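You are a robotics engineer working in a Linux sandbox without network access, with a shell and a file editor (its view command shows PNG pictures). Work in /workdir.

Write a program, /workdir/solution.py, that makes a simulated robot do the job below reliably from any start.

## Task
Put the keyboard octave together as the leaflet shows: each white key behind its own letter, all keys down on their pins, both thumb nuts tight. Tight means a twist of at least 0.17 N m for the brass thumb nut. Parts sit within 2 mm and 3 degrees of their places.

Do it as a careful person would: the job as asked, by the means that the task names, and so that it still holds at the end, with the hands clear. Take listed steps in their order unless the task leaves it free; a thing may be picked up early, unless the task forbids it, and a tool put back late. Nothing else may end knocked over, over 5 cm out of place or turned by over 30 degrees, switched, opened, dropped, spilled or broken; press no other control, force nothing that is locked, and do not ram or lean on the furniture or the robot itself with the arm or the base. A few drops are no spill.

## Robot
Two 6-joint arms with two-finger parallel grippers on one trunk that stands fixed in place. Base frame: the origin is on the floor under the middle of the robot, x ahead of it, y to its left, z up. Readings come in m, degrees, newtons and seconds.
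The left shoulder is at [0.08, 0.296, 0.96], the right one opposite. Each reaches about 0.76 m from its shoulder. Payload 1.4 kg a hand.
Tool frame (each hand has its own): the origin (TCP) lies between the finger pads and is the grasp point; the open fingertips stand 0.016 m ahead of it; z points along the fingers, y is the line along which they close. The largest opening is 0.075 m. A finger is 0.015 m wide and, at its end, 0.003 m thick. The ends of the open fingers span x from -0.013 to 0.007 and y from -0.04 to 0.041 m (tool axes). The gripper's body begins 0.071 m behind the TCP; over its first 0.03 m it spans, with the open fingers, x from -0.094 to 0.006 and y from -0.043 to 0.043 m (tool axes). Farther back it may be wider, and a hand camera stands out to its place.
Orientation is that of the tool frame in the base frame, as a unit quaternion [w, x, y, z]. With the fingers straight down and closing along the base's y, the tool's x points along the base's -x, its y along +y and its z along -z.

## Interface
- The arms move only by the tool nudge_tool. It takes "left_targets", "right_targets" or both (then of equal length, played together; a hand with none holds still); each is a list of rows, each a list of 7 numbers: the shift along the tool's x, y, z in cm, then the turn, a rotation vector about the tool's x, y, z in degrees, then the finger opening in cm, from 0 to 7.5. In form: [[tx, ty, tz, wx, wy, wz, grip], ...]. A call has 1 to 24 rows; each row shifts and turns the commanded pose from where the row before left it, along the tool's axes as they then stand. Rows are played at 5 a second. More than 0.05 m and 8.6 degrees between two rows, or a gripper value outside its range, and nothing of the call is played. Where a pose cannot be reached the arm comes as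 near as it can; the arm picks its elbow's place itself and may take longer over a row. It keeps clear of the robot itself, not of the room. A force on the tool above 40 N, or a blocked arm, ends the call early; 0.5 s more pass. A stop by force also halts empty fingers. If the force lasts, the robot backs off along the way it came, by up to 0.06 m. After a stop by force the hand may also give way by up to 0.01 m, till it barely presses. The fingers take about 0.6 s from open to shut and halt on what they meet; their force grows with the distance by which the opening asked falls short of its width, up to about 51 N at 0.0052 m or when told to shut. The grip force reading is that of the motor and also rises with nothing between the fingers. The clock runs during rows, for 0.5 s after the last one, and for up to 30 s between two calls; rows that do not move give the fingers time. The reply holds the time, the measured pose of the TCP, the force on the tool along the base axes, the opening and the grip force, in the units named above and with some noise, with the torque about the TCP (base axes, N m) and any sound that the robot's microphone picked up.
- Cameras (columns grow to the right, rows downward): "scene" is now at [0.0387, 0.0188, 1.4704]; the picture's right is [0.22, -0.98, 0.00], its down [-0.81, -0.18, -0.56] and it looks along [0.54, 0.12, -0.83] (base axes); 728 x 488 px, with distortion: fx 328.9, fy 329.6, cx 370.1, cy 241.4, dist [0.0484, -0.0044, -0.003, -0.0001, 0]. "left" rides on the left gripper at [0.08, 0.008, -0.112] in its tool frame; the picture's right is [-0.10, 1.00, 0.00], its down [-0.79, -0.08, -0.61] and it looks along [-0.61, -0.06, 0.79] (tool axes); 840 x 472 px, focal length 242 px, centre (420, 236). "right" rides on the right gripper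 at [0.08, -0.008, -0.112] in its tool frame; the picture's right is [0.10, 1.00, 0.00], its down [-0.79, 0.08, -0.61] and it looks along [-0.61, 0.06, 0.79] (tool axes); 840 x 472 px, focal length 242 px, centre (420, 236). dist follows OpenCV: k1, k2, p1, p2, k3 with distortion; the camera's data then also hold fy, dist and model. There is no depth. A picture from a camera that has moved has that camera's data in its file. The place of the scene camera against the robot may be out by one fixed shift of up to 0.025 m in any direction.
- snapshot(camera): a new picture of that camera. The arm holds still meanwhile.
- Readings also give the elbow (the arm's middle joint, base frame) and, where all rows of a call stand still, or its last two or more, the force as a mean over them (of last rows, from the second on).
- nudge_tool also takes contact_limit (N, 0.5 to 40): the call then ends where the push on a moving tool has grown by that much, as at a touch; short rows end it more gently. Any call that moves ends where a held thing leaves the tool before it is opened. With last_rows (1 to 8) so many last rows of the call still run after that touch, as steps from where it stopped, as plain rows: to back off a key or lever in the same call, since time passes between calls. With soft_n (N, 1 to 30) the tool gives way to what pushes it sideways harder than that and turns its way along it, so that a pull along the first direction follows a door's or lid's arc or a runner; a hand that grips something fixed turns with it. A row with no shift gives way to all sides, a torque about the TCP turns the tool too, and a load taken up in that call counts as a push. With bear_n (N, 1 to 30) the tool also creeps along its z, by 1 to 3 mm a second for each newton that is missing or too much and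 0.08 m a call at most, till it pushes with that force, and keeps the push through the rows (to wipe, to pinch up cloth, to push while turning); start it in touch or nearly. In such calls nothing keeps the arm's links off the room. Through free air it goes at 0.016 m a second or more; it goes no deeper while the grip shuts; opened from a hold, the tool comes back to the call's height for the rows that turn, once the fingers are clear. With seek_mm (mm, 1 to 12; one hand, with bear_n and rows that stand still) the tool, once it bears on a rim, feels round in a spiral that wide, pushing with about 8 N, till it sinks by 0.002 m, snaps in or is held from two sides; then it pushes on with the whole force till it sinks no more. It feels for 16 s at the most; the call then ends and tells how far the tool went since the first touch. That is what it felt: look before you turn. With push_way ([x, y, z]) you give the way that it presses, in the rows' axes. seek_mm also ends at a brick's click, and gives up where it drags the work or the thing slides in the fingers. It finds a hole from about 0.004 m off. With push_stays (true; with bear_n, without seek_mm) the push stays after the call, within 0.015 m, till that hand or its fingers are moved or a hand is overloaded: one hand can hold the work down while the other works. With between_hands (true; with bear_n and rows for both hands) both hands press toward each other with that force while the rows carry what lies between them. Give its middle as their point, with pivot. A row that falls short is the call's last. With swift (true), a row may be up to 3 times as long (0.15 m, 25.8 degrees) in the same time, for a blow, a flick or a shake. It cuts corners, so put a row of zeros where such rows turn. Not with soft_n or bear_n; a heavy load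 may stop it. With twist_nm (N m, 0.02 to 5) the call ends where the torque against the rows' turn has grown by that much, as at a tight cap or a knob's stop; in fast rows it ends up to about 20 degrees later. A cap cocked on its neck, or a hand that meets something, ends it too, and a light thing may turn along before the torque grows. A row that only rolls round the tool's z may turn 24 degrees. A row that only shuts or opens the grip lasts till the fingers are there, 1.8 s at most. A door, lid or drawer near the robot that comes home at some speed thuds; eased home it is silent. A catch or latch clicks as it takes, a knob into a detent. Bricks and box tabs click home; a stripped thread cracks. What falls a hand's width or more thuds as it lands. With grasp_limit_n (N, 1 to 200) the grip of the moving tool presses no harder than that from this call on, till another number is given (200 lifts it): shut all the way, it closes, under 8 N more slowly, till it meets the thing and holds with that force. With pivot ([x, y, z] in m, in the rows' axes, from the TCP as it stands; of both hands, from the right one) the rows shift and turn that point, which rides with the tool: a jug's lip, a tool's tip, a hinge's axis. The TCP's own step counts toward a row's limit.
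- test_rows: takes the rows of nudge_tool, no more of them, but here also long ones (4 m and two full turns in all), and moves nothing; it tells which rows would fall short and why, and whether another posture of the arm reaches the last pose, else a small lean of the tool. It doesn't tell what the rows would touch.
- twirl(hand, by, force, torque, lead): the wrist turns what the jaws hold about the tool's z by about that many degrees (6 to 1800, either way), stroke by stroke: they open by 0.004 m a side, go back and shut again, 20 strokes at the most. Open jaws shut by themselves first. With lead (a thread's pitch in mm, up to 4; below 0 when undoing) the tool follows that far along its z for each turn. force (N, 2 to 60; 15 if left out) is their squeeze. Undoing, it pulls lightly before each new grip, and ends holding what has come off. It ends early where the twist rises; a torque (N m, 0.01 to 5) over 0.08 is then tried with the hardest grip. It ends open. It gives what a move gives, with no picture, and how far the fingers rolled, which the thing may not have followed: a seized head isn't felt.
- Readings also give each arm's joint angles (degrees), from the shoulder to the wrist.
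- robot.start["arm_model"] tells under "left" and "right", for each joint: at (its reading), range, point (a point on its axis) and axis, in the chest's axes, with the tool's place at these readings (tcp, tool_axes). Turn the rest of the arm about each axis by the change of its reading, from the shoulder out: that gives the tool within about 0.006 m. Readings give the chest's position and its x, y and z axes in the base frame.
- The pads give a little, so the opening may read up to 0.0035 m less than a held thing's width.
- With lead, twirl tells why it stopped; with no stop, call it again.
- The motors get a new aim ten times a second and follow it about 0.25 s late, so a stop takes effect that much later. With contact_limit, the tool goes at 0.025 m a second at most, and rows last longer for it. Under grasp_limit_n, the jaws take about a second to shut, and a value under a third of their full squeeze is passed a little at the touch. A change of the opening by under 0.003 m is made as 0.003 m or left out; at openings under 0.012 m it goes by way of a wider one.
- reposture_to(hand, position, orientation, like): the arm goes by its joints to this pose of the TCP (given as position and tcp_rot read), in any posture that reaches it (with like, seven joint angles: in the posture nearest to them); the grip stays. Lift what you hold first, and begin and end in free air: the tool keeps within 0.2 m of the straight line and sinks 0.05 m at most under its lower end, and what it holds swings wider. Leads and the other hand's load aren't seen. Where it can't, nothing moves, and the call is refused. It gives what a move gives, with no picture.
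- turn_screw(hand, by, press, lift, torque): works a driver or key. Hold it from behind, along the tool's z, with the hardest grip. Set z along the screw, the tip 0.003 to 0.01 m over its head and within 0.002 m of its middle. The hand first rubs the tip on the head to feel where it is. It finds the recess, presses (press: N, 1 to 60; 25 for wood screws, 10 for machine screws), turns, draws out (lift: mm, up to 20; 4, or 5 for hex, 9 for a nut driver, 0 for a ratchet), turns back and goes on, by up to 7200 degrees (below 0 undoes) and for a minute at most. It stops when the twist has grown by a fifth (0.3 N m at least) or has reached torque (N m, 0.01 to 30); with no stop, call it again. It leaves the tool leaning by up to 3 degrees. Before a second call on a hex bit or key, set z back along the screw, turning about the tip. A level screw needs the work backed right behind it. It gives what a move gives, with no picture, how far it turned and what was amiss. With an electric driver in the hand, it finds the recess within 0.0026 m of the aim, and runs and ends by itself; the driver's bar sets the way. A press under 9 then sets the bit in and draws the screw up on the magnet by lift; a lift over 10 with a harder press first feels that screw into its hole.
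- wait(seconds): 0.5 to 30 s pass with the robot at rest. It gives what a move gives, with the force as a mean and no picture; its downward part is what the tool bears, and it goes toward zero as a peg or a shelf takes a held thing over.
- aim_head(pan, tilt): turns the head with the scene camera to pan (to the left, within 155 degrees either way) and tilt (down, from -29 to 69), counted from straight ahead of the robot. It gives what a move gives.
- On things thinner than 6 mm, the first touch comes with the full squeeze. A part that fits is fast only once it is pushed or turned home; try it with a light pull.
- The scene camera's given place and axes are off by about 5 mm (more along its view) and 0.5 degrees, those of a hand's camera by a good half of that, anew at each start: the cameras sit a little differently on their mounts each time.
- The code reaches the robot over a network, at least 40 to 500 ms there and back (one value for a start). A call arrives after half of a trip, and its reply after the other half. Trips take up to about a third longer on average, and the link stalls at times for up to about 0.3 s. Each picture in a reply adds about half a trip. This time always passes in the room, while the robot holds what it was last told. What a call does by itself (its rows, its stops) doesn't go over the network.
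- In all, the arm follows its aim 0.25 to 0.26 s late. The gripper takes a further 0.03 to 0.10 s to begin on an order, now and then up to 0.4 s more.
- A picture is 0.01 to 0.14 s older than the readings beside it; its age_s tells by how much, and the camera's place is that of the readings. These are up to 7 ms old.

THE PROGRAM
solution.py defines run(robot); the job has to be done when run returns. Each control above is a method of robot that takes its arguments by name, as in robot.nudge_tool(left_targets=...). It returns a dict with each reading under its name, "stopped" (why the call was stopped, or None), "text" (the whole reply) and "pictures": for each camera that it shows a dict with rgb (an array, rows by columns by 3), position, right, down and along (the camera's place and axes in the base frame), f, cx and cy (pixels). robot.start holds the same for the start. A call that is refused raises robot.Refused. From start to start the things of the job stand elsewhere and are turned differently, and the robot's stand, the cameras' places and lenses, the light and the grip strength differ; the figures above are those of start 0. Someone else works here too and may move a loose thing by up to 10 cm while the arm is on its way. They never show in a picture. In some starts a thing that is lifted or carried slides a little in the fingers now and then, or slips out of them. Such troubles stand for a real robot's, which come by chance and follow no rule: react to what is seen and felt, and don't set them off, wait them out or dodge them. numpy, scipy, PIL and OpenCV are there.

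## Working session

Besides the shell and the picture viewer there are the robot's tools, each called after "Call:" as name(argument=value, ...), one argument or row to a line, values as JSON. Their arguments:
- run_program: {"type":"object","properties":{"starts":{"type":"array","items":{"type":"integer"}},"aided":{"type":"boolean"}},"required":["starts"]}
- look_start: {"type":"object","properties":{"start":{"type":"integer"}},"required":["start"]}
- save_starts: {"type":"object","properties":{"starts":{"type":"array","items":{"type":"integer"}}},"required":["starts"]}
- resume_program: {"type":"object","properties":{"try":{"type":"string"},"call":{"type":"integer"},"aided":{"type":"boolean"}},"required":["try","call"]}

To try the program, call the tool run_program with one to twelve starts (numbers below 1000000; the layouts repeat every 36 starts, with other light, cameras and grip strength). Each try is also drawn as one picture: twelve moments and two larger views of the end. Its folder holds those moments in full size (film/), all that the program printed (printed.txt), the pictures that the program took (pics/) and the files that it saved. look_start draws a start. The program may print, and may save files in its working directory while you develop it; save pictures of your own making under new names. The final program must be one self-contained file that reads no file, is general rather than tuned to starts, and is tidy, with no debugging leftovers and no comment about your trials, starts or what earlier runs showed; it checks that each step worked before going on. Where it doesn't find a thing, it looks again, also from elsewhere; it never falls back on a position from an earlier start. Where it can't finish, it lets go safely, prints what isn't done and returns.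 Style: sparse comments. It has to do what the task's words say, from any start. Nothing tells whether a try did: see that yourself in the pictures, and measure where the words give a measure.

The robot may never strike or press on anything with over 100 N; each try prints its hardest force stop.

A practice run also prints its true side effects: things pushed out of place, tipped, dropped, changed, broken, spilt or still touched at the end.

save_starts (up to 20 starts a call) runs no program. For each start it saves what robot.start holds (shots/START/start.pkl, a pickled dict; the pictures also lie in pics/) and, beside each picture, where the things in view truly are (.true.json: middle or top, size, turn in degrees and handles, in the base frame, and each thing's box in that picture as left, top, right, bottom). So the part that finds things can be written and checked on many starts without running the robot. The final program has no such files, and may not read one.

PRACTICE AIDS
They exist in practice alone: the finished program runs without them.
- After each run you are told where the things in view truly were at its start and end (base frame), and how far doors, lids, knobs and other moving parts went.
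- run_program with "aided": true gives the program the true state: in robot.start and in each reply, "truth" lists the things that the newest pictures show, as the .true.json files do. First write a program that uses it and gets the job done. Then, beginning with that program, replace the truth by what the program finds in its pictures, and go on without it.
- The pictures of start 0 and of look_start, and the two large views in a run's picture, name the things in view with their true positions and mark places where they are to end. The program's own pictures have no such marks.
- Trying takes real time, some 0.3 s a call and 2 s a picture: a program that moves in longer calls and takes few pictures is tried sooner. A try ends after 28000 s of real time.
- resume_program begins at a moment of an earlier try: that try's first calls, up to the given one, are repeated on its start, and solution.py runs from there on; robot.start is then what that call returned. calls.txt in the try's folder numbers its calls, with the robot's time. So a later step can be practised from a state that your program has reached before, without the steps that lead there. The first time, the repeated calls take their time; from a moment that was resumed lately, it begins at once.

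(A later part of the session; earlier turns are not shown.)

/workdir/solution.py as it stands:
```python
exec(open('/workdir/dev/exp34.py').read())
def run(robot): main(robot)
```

Call:
run_program(
  starts=[22,24,25,27,28,31],
)

```text
start 22: the program ran to its end; ended at 1588 s after 392 calls; force stops 0; side effects: none; picture: runs/034_start22/film.png
truly, at the start (base frame, m): red dot key middle [0.352, 0.143, 0.748], turned -89.0 degrees; orange dot key middle [0.649, 0.21, 0.748], turned -75.0 degrees; yellow dot key middle [0.408, 0.26, 0.748], turned -85.0 degrees; green dot key middle [0.393, 0.092, 0.748], turned -92.0 degrees; teal dot key middle [0.55, 0.144, 0.748], turned -94.0 degrees; blue dot key middle [0.564, 0.078, 0.748], turned -104.0 degrees; purple dot key middle [0.385, 0.199, 0.748], turned -91.0 degrees; black key middle [0.39, -0.236, 0.754], turned -95.0 degrees; black key middle [0.336, -0.29, 0.754], turned -104.0 degrees; black key middle [0.34, -0.338, 0.754], turned -93.0 degrees; black key middle [0.483, -0.433, 0.754], turned -77.0 degrees; black key middle [0.339, -0.389, 0.754], turned -70.0 degrees; cheek block middle [0.64, -0.212, 0.751], turned -2.0 degrees; cheek block middle [0.518, -0.312, 0.751], turned -84.0 degrees; stop rail middle [0.321, -0.077, 0.746], turned -93.0 degrees; brass thumb nut middle [0.564, -0.254, 0.747], turned -112.0 degrees
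truly, at the end (base frame, m): red dot key middle [0.352, 0.143, 0.748], turned -89.0 degrees; orange dot key middle [0.649, 0.21, 0.748], turned -75.0 degrees; yellow dot key middle [0.408, 0.26, 0.748], turned -85.0 degrees; green dot key middle [0.393, 0.092, 0.748], turned -92.0 degrees; teal dot key middle [0.55, 0.144, 0.748], turned -94.0 degrees; blue dot key middle [0.564, 0.078, 0.748], turned -104.0 degrees; purple dot key middle [0.385, 0.199, 0.748], turned -91.0 degrees; black key middle [0.39, -0.236, 0.754], turned -95.0 degrees; black key middle [0.335, -0.317, 0.746], turned 81.0 degrees; black key middle [0.34, -0.34, 0.754], turned -93.0 degrees; black key middle [0.483, -0.433, 0.754], turned -77.0 degrees; black key middle [0.339, -0.389, 0.754], turned -70.0 degrees; cheek block middle [0.64, -0.212, 0.751], turned -2.0 degrees; cheek block middle [0.518, -0.312, 0.751], turned -84.0 degrees; stop rail middle [0.321, -0.077, 0.746], turned -93.0 degrees; brass thumb nut middle [0.564, -0.254, 0.747], turned -112.0 degrees
Looking again: tipped on purpose.
ENDED SystemError('call limit')

start 24: the program ran to its end; ended at 346 s after 116 calls; force stops 0; side effects: none; picture: runs/034_start24/film.png
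truly, at the start (base frame, m): red dot key middle [0.331, 0.295, 0.748], turned -96.0 degrees; orange dot key middle [0.508, 0.37, 0.748], turned -88.0 degrees; yellow dot key middle [0.332, 0.396, 0.748], turned -81.0 degrees; green dot key middle [0.321, 0.22, 0.748], turned -83.0 degrees; teal dot key middle [0.517, 0.28, 0.748], turned -94.0 degrees; blue dot key middle [0.508, 0.217, 0.748], turned -86.0 degrees; purple dot key middle [0.33, 0.346, 0.748], turned -90.0 degrees; black key middle [0.359, -0.102, 0.754], turned -95.0 degrees; black key middle [0.31, -0.14, 0.754], turned -86.0 degrees; black key middle [0.327, -0.184, 0.754], turned -86.0 degrees; black key middle [0.315, -0.23, 0.754], turned -92.0 degrees; black key middle [0.33, -0.315, 0.754], turned -58.0 degrees; cheek block middle [0.481, -0.147, 0.751], turned -95.0 degrees; cheek block middle [0.54, -0.33, 0.751], turned -97.0 degrees; stop rail middle [0.312, 0.048, 0.746], turned -90.0 degrees; brass thumb nut middle [0.411, -0.201, 0.747], turned 131.0 degrees
truly, at the end (base frame, m): red dot key middle [0.331, 0.295, 0.748], turned -96.0 degrees; orange dot key middle [0.508, 0.37, 0.748], turned -88.0 degrees; yellow dot key middle [0.332, 0.396, 0.748], turned -81.0 degrees; green dot key middle [0.321, 0.22, 0.748], turned -83.0 degrees; teal dot key middle [0.517, 0.28, 0.748], turned -94.0 degrees; blue dot key middle [0.508, 0.217, 0.748], turned -86.0 degrees; purple dot key middle [0.33, 0.346, 0.748], turned -90.0 degrees; black key middle [0.36, -0.1, 0.754], turned -96.0 degrees; black key middle [0.311, -0.133, 0.754], turned -88.0 degrees; black key middle [0.327, -0.184, 0.754], turned -86.0 degrees; black key middle [0.315, -0.23, 0.754], turned -92.0 degrees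; black key middle [0.33, -0.315, 0.754], turned -58.0 degrees; cheek block middle [0.481, -0.147, 0.751], turned -95.0 degrees; cheek block middle [0.54, -0.33, 0.751], turned -97.0 degrees; stop rail middle [0.312, 0.048, 0.746], turned -90.0 degrees; brass thumb nut middle [0.411, -0.201, 0.747], turned 131.0 degrees
Looking again: tipped on purpose.
Looking again: tipped on purpose.
Looking again: tipped on purpose.
ENDED SystemError('enough')

start 25: the program ran to its end; ended at 574 s after 227 calls; force stops 0; side effects: none; picture: runs/034_start25/film.png
truly, at the start (base frame, m): red dot key middle [0.31, 0.2, 0.748], turned -84.0 degrees; orange dot key middle [0.508, 0.296, 0.748], turned -109.0 degrees; yellow dot key middle [0.305, 0.307, 0.748], turned -93.0 degrees; green dot key middle [0.325, 0.137, 0.748], turned -87.0 degrees; teal dot key middle [0.499, 0.201, 0.748], turned -94.0 degrees; blue dot key middle [0.499, 0.147, 0.748], turned -88.0 degrees; purple dot key middle [0.33, 0.246, 0.748], turned -90.0 degrees; black key middle [0.289, -0.183, 0.754], turned -110.0 degrees; black key middle [0.291, -0.236, 0.754], turned 91.0 degrees; black key middle [0.348, -0.278, 0.754], turned -103.0 degrees; black key middle [0.331, -0.323, 0.754], turned -89.0 degrees; black key middle [0.359, -0.4, 0.754], turned -91.0 degrees; cheek block middle [0.667, -0.363, 0.751], turned -50.0 degrees; cheek block middle [0.508, -0.225, 0.751], turned -68.0 degrees; stop rail middle [0.25, -0.029, 0.746], turned -89.0 degrees; brass thumb nut middle [0.445, -0.328, 0.747], turned -102.0 degrees
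truly, at the end (base frame, m): red dot key middle [0.31, 0.2, 0.748], turned -84.0 degrees; orange dot key middle [0.508, 0.296, 0.748], turned -109.0 degrees; yellow dot key middle [0.305, 0.307, 0.748], turned -93.0 degrees; green dot key middle [0.325, 0.137, 0.748], turned -87.0 degrees; teal dot key middle [0.499, 0.201, 0.748], turned -94.0 degrees; blue dot key middle [0.499, 0.147, 0.748], turned -88.0 degrees; purple dot key middle [0.33, 0.246, 0.748], turned -90.0 degrees; black key middle [0.299, 0.011, 0.754], turned -165.0 degrees; black key middle [0.291, -0.236, 0.754], turned 91.0 degrees; black key middle [0.348, -0.278, 0.754], turned -103.0 degrees; black key middle [0.331, -0.323, 0.754], turned -89.0 degrees; black key middle [0.359, -0.4, 0.754], turned -91.0 degrees; cheek block middle [0.667, -0.363, 0.751], turned -50.0 degrees; cheek block middle [0.508, -0.225, 0.751], turned -68.0 degrees; stop rail middle [0.25, -0.029, 0.746], turned -89.0 degrees; brass thumb nut middle [0.445, -0.328, 0.747], turned -102.0 degrees
Looking again: tipped on purpose.
Looking again: tipped on purpose.
Looking again: tipped on purpose.
ENDED SystemError('enough')

start 27: the program ran to its end; ended at 786 s after 282 calls; force stops 0; side effects: none; picture: runs/034_start27/film.png
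truly, at the start (base frame, m): red dot key middle [0.467, 0.195, 0.748], turned -93.0 degrees; orange dot key middle [0.703, 0.26, 0.748], turned -105.0 degrees; yellow dot key middle [0.519, 0.31, 0.748], turned -84.0 degrees; green dot key middle [0.473, 0.138, 0.748], turned -94.0 degrees; teal dot key middle [0.681, 0.193, 0.748], turned -90.0 degrees; blue dot key middle [0.646, 0.135, 0.748], turned -101.0 degrees; purple dot key middle [0.458, 0.248, 0.748], turned -96.0 degrees; black key middle [0.543, -0.195, 0.754], turned -95.0 degrees; black key middle [0.47, -0.242, 0.754], turned -80.0 degrees; black key middle [0.475, -0.292, 0.754], turned -93.0 degrees; black key middle [0.461, -0.324, 0.754], turned -90.0 degrees; black key middle [0.439, -0.378, 0.754], turned -96.0 degrees; cheek block middle [0.73, -0.145, 0.751], turned 173.0 degrees; cheek block middle [0.639, -0.434, 0.751], turned -89.0 degrees; stop rail middle [0.454, -0.046, 0.746], turned -74.0 degrees; brass thumb nut middle [0.596, -0.351, 0.747], turned -75.0 degrees
truly, at the end (base frame, m): red dot key middle [0.467, 0.195, 0.748], turned -93.0 degrees; orange dot key middle [0.703, 0.26, 0.748], turned -105.0 degrees; yellow dot key middle [0.519, 0.31, 0.748], turned -84.0 degrees; green dot key middle [0.473, 0.138, 0.748], turned -94.0 degrees; teal dot key middle [0.681, 0.193, 0.748], turned -90.0 degrees; blue dot key middle [0.646, 0.135, 0.748], turned -101.0 degrees; purple dot key middle [0.458, 0.248, 0.748], turned -96.0 degrees; black key middle [0.543, -0.195, 0.754], turned -95.0 degrees; black key middle [0.47, -0.242, 0.754], turned -80.0 degrees; black key middle [0.474, -0.292, 0.754], turned -93.0 degrees; black key middle [0.463, -0.318, 0.746], turned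 86.0 degrees; black key middle [0.509, 0.11, 0.754], turned -90.0 degrees; cheek block middle [0.73, -0.145, 0.751], turned 173.0 degrees; cheek block middle [0.639, -0.434, 0.751], turned -89.0 degrees; stop rail middle [0.593, -0.278, 0.746], turned -136.0 degrees; brass thumb nut middle [0.596, -0.351, 0.747], turned -75.0 degrees
Looking again: tipped on purpose.
Looking again: the black key doesn't pass from hand to hand.
Looking again: tipped on purpose.
Looking again: tipped on purpose.
ENDED SystemError('enough')

start 28: the program ran to its end; ended at 681 s after 217 calls; force stops 0; side effects: none; picture: runs/034_start28/film.png
truly, at the start (base frame, m): red dot key middle [0.353, 0.253, 0.748], turned -92.0 degrees; orange dot key middle [0.562, 0.296, 0.748], turned -90.0 degrees; yellow dot key middle [0.516, 0.349, 0.748], turned -81.0 degrees; green dot key middle [0.362, 0.187, 0.748], turned -83.0 degrees; teal dot key middle [0.565, 0.248, 0.748], turned -89.0 degrees; blue dot key middle [0.575, 0.187, 0.748], turned -83.0 degrees; purple dot key middle [0.386, 0.293, 0.748], turned -90.0 degrees; black key middle [0.373, -0.138, 0.754], turned -84.0 degrees; black key middle [0.332, -0.196, 0.754], turned -90.0 degrees; black key middle [0.367, -0.235, 0.754], turned -95.0 degrees; black key middle [0.346, -0.275, 0.754], turned -88.0 degrees; black key middle [0.37, -0.353, 0.754], turned -115.0 degrees; cheek block middle [0.633, -0.023, 0.751], turned -5.0 degrees; cheek block middle [0.535, -0.212, 0.751], turned -81.0 degrees; stop rail middle [0.375, 0.017, 0.746], turned -89.0 degrees; brass thumb nut middle [0.608, -0.283, 0.747], turned -95.0 degrees
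truly, at the end (base frame, m): red dot key middle [0.353, 0.253, 0.748], turned -92.0 degrees; orange dot key middle [0.562, 0.296, 0.748], turned -90.0 degrees; yellow dot key middle [0.516, 0.349, 0.748], turned -81.0 degrees; green dot key middle [0.362, 0.187, 0.748], turned -83.0 degrees; teal dot key middle [0.565, 0.248, 0.748], turned -89.0 degrees; blue dot key middle [0.575, 0.187, 0.748], turned -83.0 degrees; purple dot key middle [0.386, 0.293, 0.748], turned -90.0 degrees; black key middle [0.373, -0.138, 0.754], turned -84.0 degrees; black key middle [0.331, -0.181, 0.752], turned -86.0 degrees; black key middle [0.369, -0.233, 0.754], turned -95.0 degrees; black key middle [0.311, 0.057, 0.754], turned -180.0 degrees; black key middle [0.37, -0.353, 0.754], turned -115.0 degrees; cheek block middle [0.633, -0.023, 0.751], turned -5.0 degrees; cheek block middle [0.535, -0.212, 0.751], turned -81.0 degrees; stop rail middle [0.281, -0.059, 0.746], turned -90.0 degrees; brass thumb nut middle [0.608, -0.283, 0.747], turned -95.0 degrees
Looking again: tipped on purpose.
Looking again: tipped on purpose.
Looking again: tipped on purpose.
Looking again: the black key is not where it was.
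ENDED SystemError('enough')

start 31: the program ran to its end; ended at 578 s after 207 calls; force stops 0; side effects: key sharp3 on the floor; picture: runs/034_start31/film.png
truly, at the start (base frame, m): red dot key middle [0.49, 0.193, 0.748], turned -82.0 degrees; orange dot key middle [0.652, 0.295, 0.748], turned -84.0 degrees; yellow dot key middle [0.454, 0.304, 0.748], turned -75.0 degrees; green dot key middle [0.482, 0.129, 0.748], turned -90.0 degrees; teal dot key middle [0.666, 0.194, 0.748], turned -94.0 degrees; blue dot key middle [0.664, 0.126, 0.748], turned -89.0 degrees; purple dot key middle [0.48, 0.246, 0.748], turned -90.0 degrees; black key middle [0.43, -0.192, 0.754], turned -102.0 degrees; black key middle [0.496, -0.233, 0.754], turned -90.0 degrees; black key middle [0.463, -0.282, 0.754], turned -101.0 degrees; black key middle [0.454, -0.329, 0.754], turned -98.0 degrees; black key middle [0.495, -0.425, 0.754], turned -58.0 degrees; cheek block middle [0.65, -0.187, 0.751], turned -80.0 degrees; cheek block middle [0.626, -0.283, 0.751], turned -93.0 degrees; stop rail middle [0.448, -0.011, 0.746], turned 104.0 degrees; brass thumb nut middle [0.583, -0.349, 0.747], turned -99.0 degrees
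truly, at the end (base frame, m): red dot key middle [0.49, 0.193, 0.748], turned -82.0 degrees; orange dot key middle [0.652, 0.295, 0.748], turned -84.0 degrees; yellow dot key middle [0.454, 0.304, 0.748], turned -75.0 degrees; green dot key middle [0.482, 0.129, 0.748], turned -90.0 degrees; teal dot key middle [0.666, 0.194, 0.748], turned -94.0 degrees; blue dot key middle [0.664, 0.126, 0.748], turned -89.0 degrees; purple dot key middle [0.48, 0.246, 0.748], turned -90.0 degrees; black key middle [0.428, -0.189, 0.754], turned -103.0 degrees; black key middle [0.496, -0.233, 0.754], turned -90.0 degrees; black key middle [0.463, -0.282, 0.754], turned -101.0 degrees; black key middle [0.25, 0.2, 0.006], turned -60.0 degrees; black key middle [0.495, -0.425, 0.754], turned -58.0 degrees; cheek block middle [0.65, -0.187, 0.751], turned -80.0 degrees; cheek block middle [0.722, -0.293, 0.751], turned -93.0 degrees; stop rail middle [0.378, -0.335, 0.746], turned -90.0 degrees; brass thumb nut middle [0.583, -0.349, 0.747], turned -99.0 degrees
Looking again: tipped on purpose.
Looking again: tipped on purpose.
Looking again: tipped on purpose.
ENDED SystemError('enough')
```

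```bash
cd /workdir && cp bak/c033/solution.py /tmp/ 2>/dev/null; for s in 25 27 28 31; do echo == $s; awk '/TIPPED ON/{p=1} p' runs/034_start$s/trace.txt | grep -v -E "survey=|locate=|^  |^Trace|^System" | cut -c1-230 | head -48; done; echo == 22;  awk '/TIPPED ON/{p=1} p' runs/034_start22/trace.txt | cut -c1-200 | head -24
```

```text
== 25
 101  265     touch_down= [ 1.11 -0.54  1.09  0.01  0.02 -0.  ] in hand [ 2.2   0.1  -4.62 -0.1  -0.51  0.02] 0.87
 104  269   hand_over= ok
 104  269  carry= None real 355
 104  269  carry black(291,38,-90)0.00 left cost 0.6 tilt 28 at [-22.   0.  18.] -> None
 116  296   pick= open 9.9 score 0.93 in hand [-0.03 -0.02 -0.26 -0.05  0.06  0.03]
 119  305   TIPPED ON PURPOSE -1
 119  305  carry RAISED Mislaid('tipped on purpose')
 124  316  carry black/3(318,37,-90)0.49 left cost 1.1 tilt 20 at [-64.  14.   5.] -> [ 412. -222. -111.]
 133  353   pick= open 26.9 score 0.89 in hand [ 1.17 -0.01 -0.15 -0.06 -0.23  0.09]
 133  353   hand_over left [ 407.23 -217.77  865.     -7.31   17.65 -134.05] tilt 28 [9. 0. 5.]
 137  368    BEFORE SQUEEZE [  0.38  18.7  105.77  44.09  60.8  -40.29] [ 49.61  48.87 103.32 -44.79  75.62 -85.03]
 141  370    SQUEEZED 11.5 [ 3.4 -0.4  0.8] [-2.2  0.8  1.3]
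 148  387    set_down right
 148  387     touch_down black [298.5   -0.27 740.     0.     0.   -75.  ]
 152  395     touch_down= [ 1.29 -1.45  0.67 -0.25 -0.29  0.02] in hand [-1.37 -0.04 -4.28 -0.04  0.1   0.08] 0.93
 155  400   hand_over= ok
 155  400  carry= None real 531
 155  400  carry black(290,22,-74)0.00 left cost 1.0 tilt 36 at [-22.   0.  18.] -> None
 166  425   pick= open 9.9 score 0.98 in hand [-0.78 -0.08  0.58 -0.07  0.17 -0.05]
 169  434   TIPPED ON PURPOSE -1
 169  434  carry RAISED Mislaid('tipped on purpose')
 174  445  carry black/3(314,31,-73)0.32 left cost 1.1 tilt 20 at [-64.  14.   5.] -> [ 412. -222. -111.]
 183  480   pick= open 26.9 score 0.88 in hand [ 0.6   0.02  0.43 -0.07 -0.1   0.06]
 183  480   hand_over left [ 407.23 -217.77  865.     -7.31   17.65 -134.05] tilt 28 [9. 0. 5.]
 187  495    BEFORE SQUEEZE [  0.49  17.65 106.42  43.84  61.1  -39.89] [ 49.68  49.05 102.99 -45.08  75.01 -84.79]
 191  497    SQUEEZED 11.2 [-1.  -0.2 -0.1] [ 0.3  0.2 -0.6]
 198  515    set_down right
 198  515     touch_down black [298.5   -0.27 740.     0.     0.   -75.  ]
 202  523     touch_down= [ 0.5  -1.02  0.04 -0.09 -0.05 -0.09] in hand [-2.02 -0.05 -5.56  0.01  0.12  0.13] 0.98
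 205  527   hand_over= ok
 205  527  carry= None real 692
 205  527  carry black(291,23,-75)0.00 left cost 1.5 tilt 20 at [-38.   0.  18.] -> None
 216  552   pick= open 9.9 score 0.96 in hand [-0.22 -0.03  0.21  0.09  0.08  0.04]
 217  556    set_down left
 217  556     touch_down black [297.47  -1.06 739.97   0.22  -0.09 -75.5 ]
 221  562     touch_down= [-0.07  0.03  0.05 -0.09  0.02  0.15] in hand [-0.22 -0.03  0.21  0.09  0.08  0.04] 0.92
 227  574  carry RAISED SystemError('enough')
 227  574  Traceback (most recent call last):

== 27
 101  251   TIPPED ON PURPOSE 1
 101  251  carry RAISED Mislaid('tipped on purpose')
 105  260  carry black/1(434,-400,-4)0.45 right cost 2.2 tilt 20 at [-64. -14.   5.] -> [361. 218. 122.]
 114  295   pick= open 26.9 score 0.72 in hand [ 0.69 -0.51 -1.07  0.14  0.02 -0.53]
 114  295   hand_over right [358.24 212.56 865.     5.25  19.6  148.89] tilt 28 [9. 0. 5.]
 119  314    BEFORE SQUEEZE [  2.59   2.19 126.59  31.    64.1  -16.22] [ 48.97  40.   118.93 -57.48  59.09 -89.79]
 123  317    SQUEEZED 0.0 [-1.   0.1 -0.7] [-0.7 -0.3  0.4]
 127  327   hand_over RAISED Mislaid("the black key doesn't pass from hand to hand")
 127  327  carry RAISED Mislaid("the black key doesn't pass from hand to hand")
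 128  329   set_down right
 128  329    touch_down black/1 [ 460.99 -388.64  739.93   -0.03    0.13   -4.84]
 133  343    touch_down= [-0.35 -0.22 -3.01 -0.06  0.05 -0.21] in hand [ 1.54 -0.31 -1.63  0.09 -0.16 -0.35] 0.78
 138  353  carry black/1(432,-401,-5)0.46 right cost 2.3 tilt 12 at [-64. -14.   5.] -> [406. 218. 122.]
 146  390   pick= open 26.9 score 0.81 in hand [-0.14 -0.6  -2.8   0.17  0.17 -0.7 ]
 146  390   hand_over right [403.24 212.56 865.     5.25  19.6  148.89] tilt 28 [9. 0. 5.]
 151  408    BEFORE SQUEEZE [  2.04  11.73 114.83  33.49  63.12 -17.82] [ 47.89  42.99 111.67 -53.78  65.82 -89.8 ]
 155  411    SQUEEZED 11.299999999999999 [-1.1 -1.1 -0.2] [0.7 0.9 0.3]
 162  430    set_down left
 162  430     touch_down black [ 381.5  -207.73  740.      0.      0.    105.  ]
 167  443     touch_down= [ 0.15  0.42  3.23 -0.17  0.26 -0.11] in hand [-7.15 -0.07 -4.05 -0.03 -1.49 -0.14] 0.99
 170  449   hand_over= ok
 170  449  carry= None real 574
 170  449  carry black(387,-231,104)0.00 right cost 1.0 tilt 20 at [-22.   0.  18.] -> None
 181  477   pick= open 9.7 score 0.76 in hand [-0.99 -0.07  0.02  0.09 -0.02  0.09]
 184  488   TIPPED ON PURPOSE -1
 184  488  carry RAISED Mislaid('tipped on purpose')
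 189  500  carry black/3(362,-237,100)0.47 right cost 1.3 tilt 12 at [-64.  14.   5.] -> [495. 106.   0.]
 199  539   pick= open 26.9 score 0.85 in hand [ 0.01 -0.49 -1.87  0.07 -0.49 -0.45]
 199  539   hand_over right [495.12 100.   865.   -15.     0.     0.  ] tilt 28 [-3.  0.  5.]
 204  559    BEFORE SQUEEZE [19.44 28.87 92.47 27.67 85.71 25.71] [ 30.39  42.33 111.3  -47.39  44.01  75.39]
 208  562    SQUEEZED 11.299999999999999 [ 0.4 -2.2 -1.3] [0.5 0.3 0.1]
 214  575    set_down left
 214  575     touch_down black [525.12 104.   740.     0.     0.     0.  ]
 219  585     touch_down= [ 1.25  0.03 -0.95 -0.25 -0.25  0.05] in hand [-9.33 -0.11 -2.35 -0.07  1.48  0.06] 0.89
 222  590   hand_over= ok
 222  590  carry= None real 742
 222  590  carry black(453,-329,0)0.32 right cost 1.0 tilt 36 at [-22.   0.  18.] -> None
 233  614   pick= open 9.7 score 0.83 in hand [ 0.26 -0.03 -0.67 -0.07 -0.71  0.07]
 236  625   TIPPED ON PURPOSE -1
 236  625  carry RAISED Mislaid('tipped on purpose')
 240  634  drag right
 251  680  drag right
 260  722  carry black/3(462,-245,-164)0.18 right cost 3.2 tilt 20 at [-56.  14.   5.] -> [450. 193. -26.]
 262  747   pick= False
 262  747  carry= None real 915
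 262  747  carry black(466,-296,-4)0.26 right cost 1.5 tilt 20 at [-38.   0.  18.] -> None
 271  762   pick= open 9.7 score 0.88 in hand [-0.25  0.05 -0.91 -0.2   0.43  0.07]
 272  766    set_down right
== 28
 103  279  carry black(356,-286,1)0.36 right cost 1.6 tilt 36 at [-22.   0.  18.] -> None
 114  319   pick= open 10.0 score 0.92 in hand [ 1.53  0.07  1.11  0.15  0.15 -0.02]
 117  330   TIPPED ON PURPOSE -1
 117  330  carry RAISED Mislaid('tipped on purpose')
 121  339  carry black/3(344,-193,-175)0.25 right cost 3.2 tilt 20 at [-56.  14.   5.] -> [402. 187. -38.]
 123  366   pick= False
 123  366  carry= None real 476
 123  366  carry black(356,-286,1)0.36 right cost 2.0 tilt 42 at [-22.   0.  18.] -> None
 132  384   pick= open 9.7 score 0.86 in hand [-0.51  0.06 -0.61  0.04  0.22 -0.  ]
 135  395   TIPPED ON PURPOSE -1
 135  395  carry RAISED Mislaid('tipped on purpose')
 139  404  drag right
 148  449  drag right
 157  494  carry black/3(339,-272,-8)0.41 right cost 3.1 tilt 12 at [-64.  14.   5.] -> [450. 156.   0.]
 165  529   pick= open 26.8 score 0.89 in hand [-2.17  0.05  1.3  -0.06  0.75 -0.07]
 165  529   hand_over right [450.12 150.   865.   -15.     0.     0.  ] tilt 20 [-3.  0.  5.]
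 169  546    BEFORE SQUEEZE [ 12.01  20.28 103.07  34.96  78.49  18.09] [ 40.68  46.39 107.05 -43.29  55.15  78.48]
 173  549    SQUEEZED 11.5 [ 2.9 -1.4 -0.8] [-0.6 -0.7  0.4]
 179  565    set_down left
 179  565     touch_down black [324.    14.88 740.    -0.    -0.   -90.  ]
 183  575     touch_down= [-1.55 -0.99 -0.31 -0.17  0.43  0.12] in hand [-1.47  0.09 -3.35 -0.19 -0.29 -0.11] 0.99
 186  581   hand_over= ok
 186  581  carry= None real 761
 186  581  carry black/3(339,-193,-176)0.23 right cost 2.2 tilt 20 at [-56.  14.   5.] -> [402. 187. -38.]
 190  595    locate RAISED Mislaid('the black key is not where it was')
 190  595   pick RAISED Mislaid('the black key is not where it was')
 190  595  carry RAISED Mislaid('the black key is not where it was')
 195  609  carry black/3(384,-145,-170)0.20 left cost 2.5 tilt 28 at [-56.  14.   5.] -> [ 354. -199.  133.]
 198  638   pick= False
 198  638  carry= None real 823
 198  638  carry black(324,42,-90)0.48 left cost 0.4 tilt 20 at [-22.   0.  18.] -> None
 206  655   pick= open 10.0 score 0.93 in hand [ 1.35 -0.03  0.71 -0.04  0.04 -0.05]
 207  659    set_down left
 207  659     touch_down black [324.69  17.3  740.08   0.13  -0.4  -89.92]
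 211  666     touch_down= [-3.03 -1.94 -0.18 -0.16  0.34  0.19] in hand [ 1.35 -0.03  0.71 -0.04  0.04 -0.05] 0.97
 217  680  carry RAISED SystemError('enough')
 217  680  Traceback (most recent call last):

== 31
 107  281   TIPPED ON PURPOSE 1
 107  281  carry RAISED Mislaid('tipped on purpose')
 111  290  carry black/1(445,-346,-4)0.31 right cost 2.3 tilt 20 at [-64. -14.   5.] -> [412. 222. 111.]
 119  326   pick= open 26.8 score 0.72 in hand [ 0.22 -0.08  0.22  0.06 -0.07 -0.17]
 119  326   hand_over right [407.23 217.77 865.     7.31  17.65 134.05] tilt 28 [9. 0. 5.]
 124  347    BEFORE SQUEEZE [  2.4   20.39 104.45  44.76  59.58 -35.39] [ 49.98  46.31 108.99 -51.6   76.41 -89.24]
 128  350    SQUEEZED 11.4 [ 2.2 -0.3  0.6] [ 0.7 -0.4 -0.8]
 135  369    set_down left
 135  369     touch_down black [372.   193.12 740.     0.     0.    90.  ]
 140  380     touch_down= [ 1.83  2.72 -0.11  0.59 -0.24  0.16] in hand [ 0.07 -0.05 -0.64  0.05 -0.4  -0.04] 0.88
 143  386   hand_over= ok
 143  386  carry= None real 504
 143  386  carry black(369,169,90)0.00 right cost 1.2 tilt 36 at [-22.   0.  18.] -> None
 158  422   pick= open 9.9 score 0.96 in hand [ 0.54  0.06  0.29  0.13  0.34 -0.2 ]
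 161  432   TEXT heard: thud
 161  432   TIPPED ON PURPOSE -1
 161  432  carry RAISED Mislaid('tipped on purpose')
 166  447  carry black/3(456,-270,171)0.16 right cost 3.2 tilt 20 at [-56.  14.   5.] -> [402. 187. -38.]
 168  473   pick= False
 168  473  carry= None real 610
 168  473  carry black(422,-184,-11)0.41 right cost 1.6 tilt 42 at [-22.   0.  18.] -> None
 177  490   pick= open 9.9 score 0.93 in hand [-0.27 -0.01  0.04 -0.12  0.01  0.06]
 180  500   TIPPED ON PURPOSE -1
 180  500  carry RAISED Mislaid('tipped on purpose')
 185  511  carry black/3(456,-270,171)0.17 right cost 3.2 tilt 20 at [-56.  14.   5.] -> [402. 187. -38.]
 187  536   pick= False
 187  536  carry= None real 691
 187  536  carry black(420,-180,-13)0.40 right cost 1.7 tilt 28 at [-38.   0.  18.] -> None
 196  553   pick= open 9.9 score 0.90 in hand [ 0.32  0.03 -0.12  0.02  0.08 -0.3 ]
 197  557    set_down right
 197  557     touch_down black [ 445.37 -186.14  739.99   -0.19    0.04  -13.53]
 201  564     touch_down= [-0.97 -0.72 -0.47 -0.19  0.2   0.03] in hand [ 0.32  0.03 -0.12  0.02  0.08 -0.3 ] 0.88
 207  577  carry RAISED SystemError('enough')
 207  577  Traceback (most recent call last):

== 22
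  73  193   TIPPED ON PURPOSE 1
  73  193  carry RAISED Mislaid('tipped on purpose')
  77  201  survey= frame [451.11 -83.77   0.33] 0.81 F(384,90,-2)0.00 D(641,207,15)0.00 G(541,142,-6)0.00 C(343,141,0)0.00 A(555,75,-15)0.00 E(399,258,4)0.00 B(377,197,-1)0.00 black(380,-238,-5)0.41 b
  77  201  drag left
  80  231   locate= 0.93/157 fix [ 0.06  1.35 -5.08] yaw -11.6
  89  255  survey= frame [451.11 -83.73   0.31] 0.80 F(384,90,-2)0.00 D(641,207,15)0.00 G(541,142,-6)0.00 C(343,141,0)0.00 A(555,75,-15)0.00 E(399,258,4)0.00 B(377,197,-1)0.00 black(380,-238,-5)0.40 b
  89  255  drag left
  92  285   locate= 0.93/157 fix [-0.08  1.43 -5.31] yaw -11.7
 101  310  survey= frame [451.1  -83.78   0.31] 0.80 F(384,90,-2)0.00 D(641,207,15)0.00 G(541,142,-6)0.00 C(343,141,0)0.00 A(555,75,-15)0.00 E(399,258,4)0.00 B(377,197,-1)0.00 black(380,-238,-5)0.37 b
 101  310  drag left
 104  342   locate= 0.91/156 fix [ 1.64  2.39 -5.23] yaw -11.7
 116  369  survey= frame [451.08 -83.72   0.31] 0.81 F(384,90,-2)0.00 D(641,207,15)0.00 G(541,142,-6)0.00 C(343,141,0)0.00 A(555,75,-15)0.00 E(399,258,4)0.00 B(377,197,-1)0.00 black(381,-238,-5)0.34 b
 116  369  drag left
 119  400   locate= 0.93/156 fix [ 0.7   2.   -5.54] yaw -11.7
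 128  424  survey= frame [451.09 -83.74   0.29] 0.80 F(384,90,-2)0.00 D(641,207,15)0.00 G(541,142,-6)0.00 C(343,141,0)0.00 A(555,75,-15)0.00 E(399,258,4)0.00 B(377,197,-1)0.00 black(381,-238,-5)0.37 b
 128  424  drag left
 131  455   locate= 0.95/156 fix [ 0.98  2.11 -5.24] yaw -11.5
 140  479  survey= frame [451.11 -83.7    0.3 ] 0.80 F(384,90,-2)0.00 D(641,207,15)0.00 G(541,142,-6)0.00 C(343,141,0)0.00 A(555,75,-15)0.00 E(399,258,4)0.00 B(377,197,-1)0.00 black(381,-238,-5)0.40 b
 140  479  drag left
 143  509   locate= 0.93/156 fix [-0.2   2.13 -5.24] yaw -11.2
 152  533  survey= frame [451.09 -83.76   0.31] 0.81 F(384,90,-2)0.00 D(641,207,15)0.00 G(541,142,-6)0.00 C(343,141,0)0.00 A(555,75,-15)0.00 E(399,258,4)0.00 B(377,197,-1)0.00 black(381,-238,-5)0.38 b
 152  533  drag left
 155  563   locate= 0.92/157 fix [ 0.1   2.2  -5.27] yaw -11.1
 164  587  survey= frame [451.12 -83.74   0.31] 0.81 F(384,90,-2)0.00 D(641,207,15)0.00 G(541,142,-6)0.00 C(343,141,0)0.00 A(555,75,-15)0.00 E(399,258,4)0.00 B(377,197,-1)0.00 black(381,-238,-5)0.39 b
```

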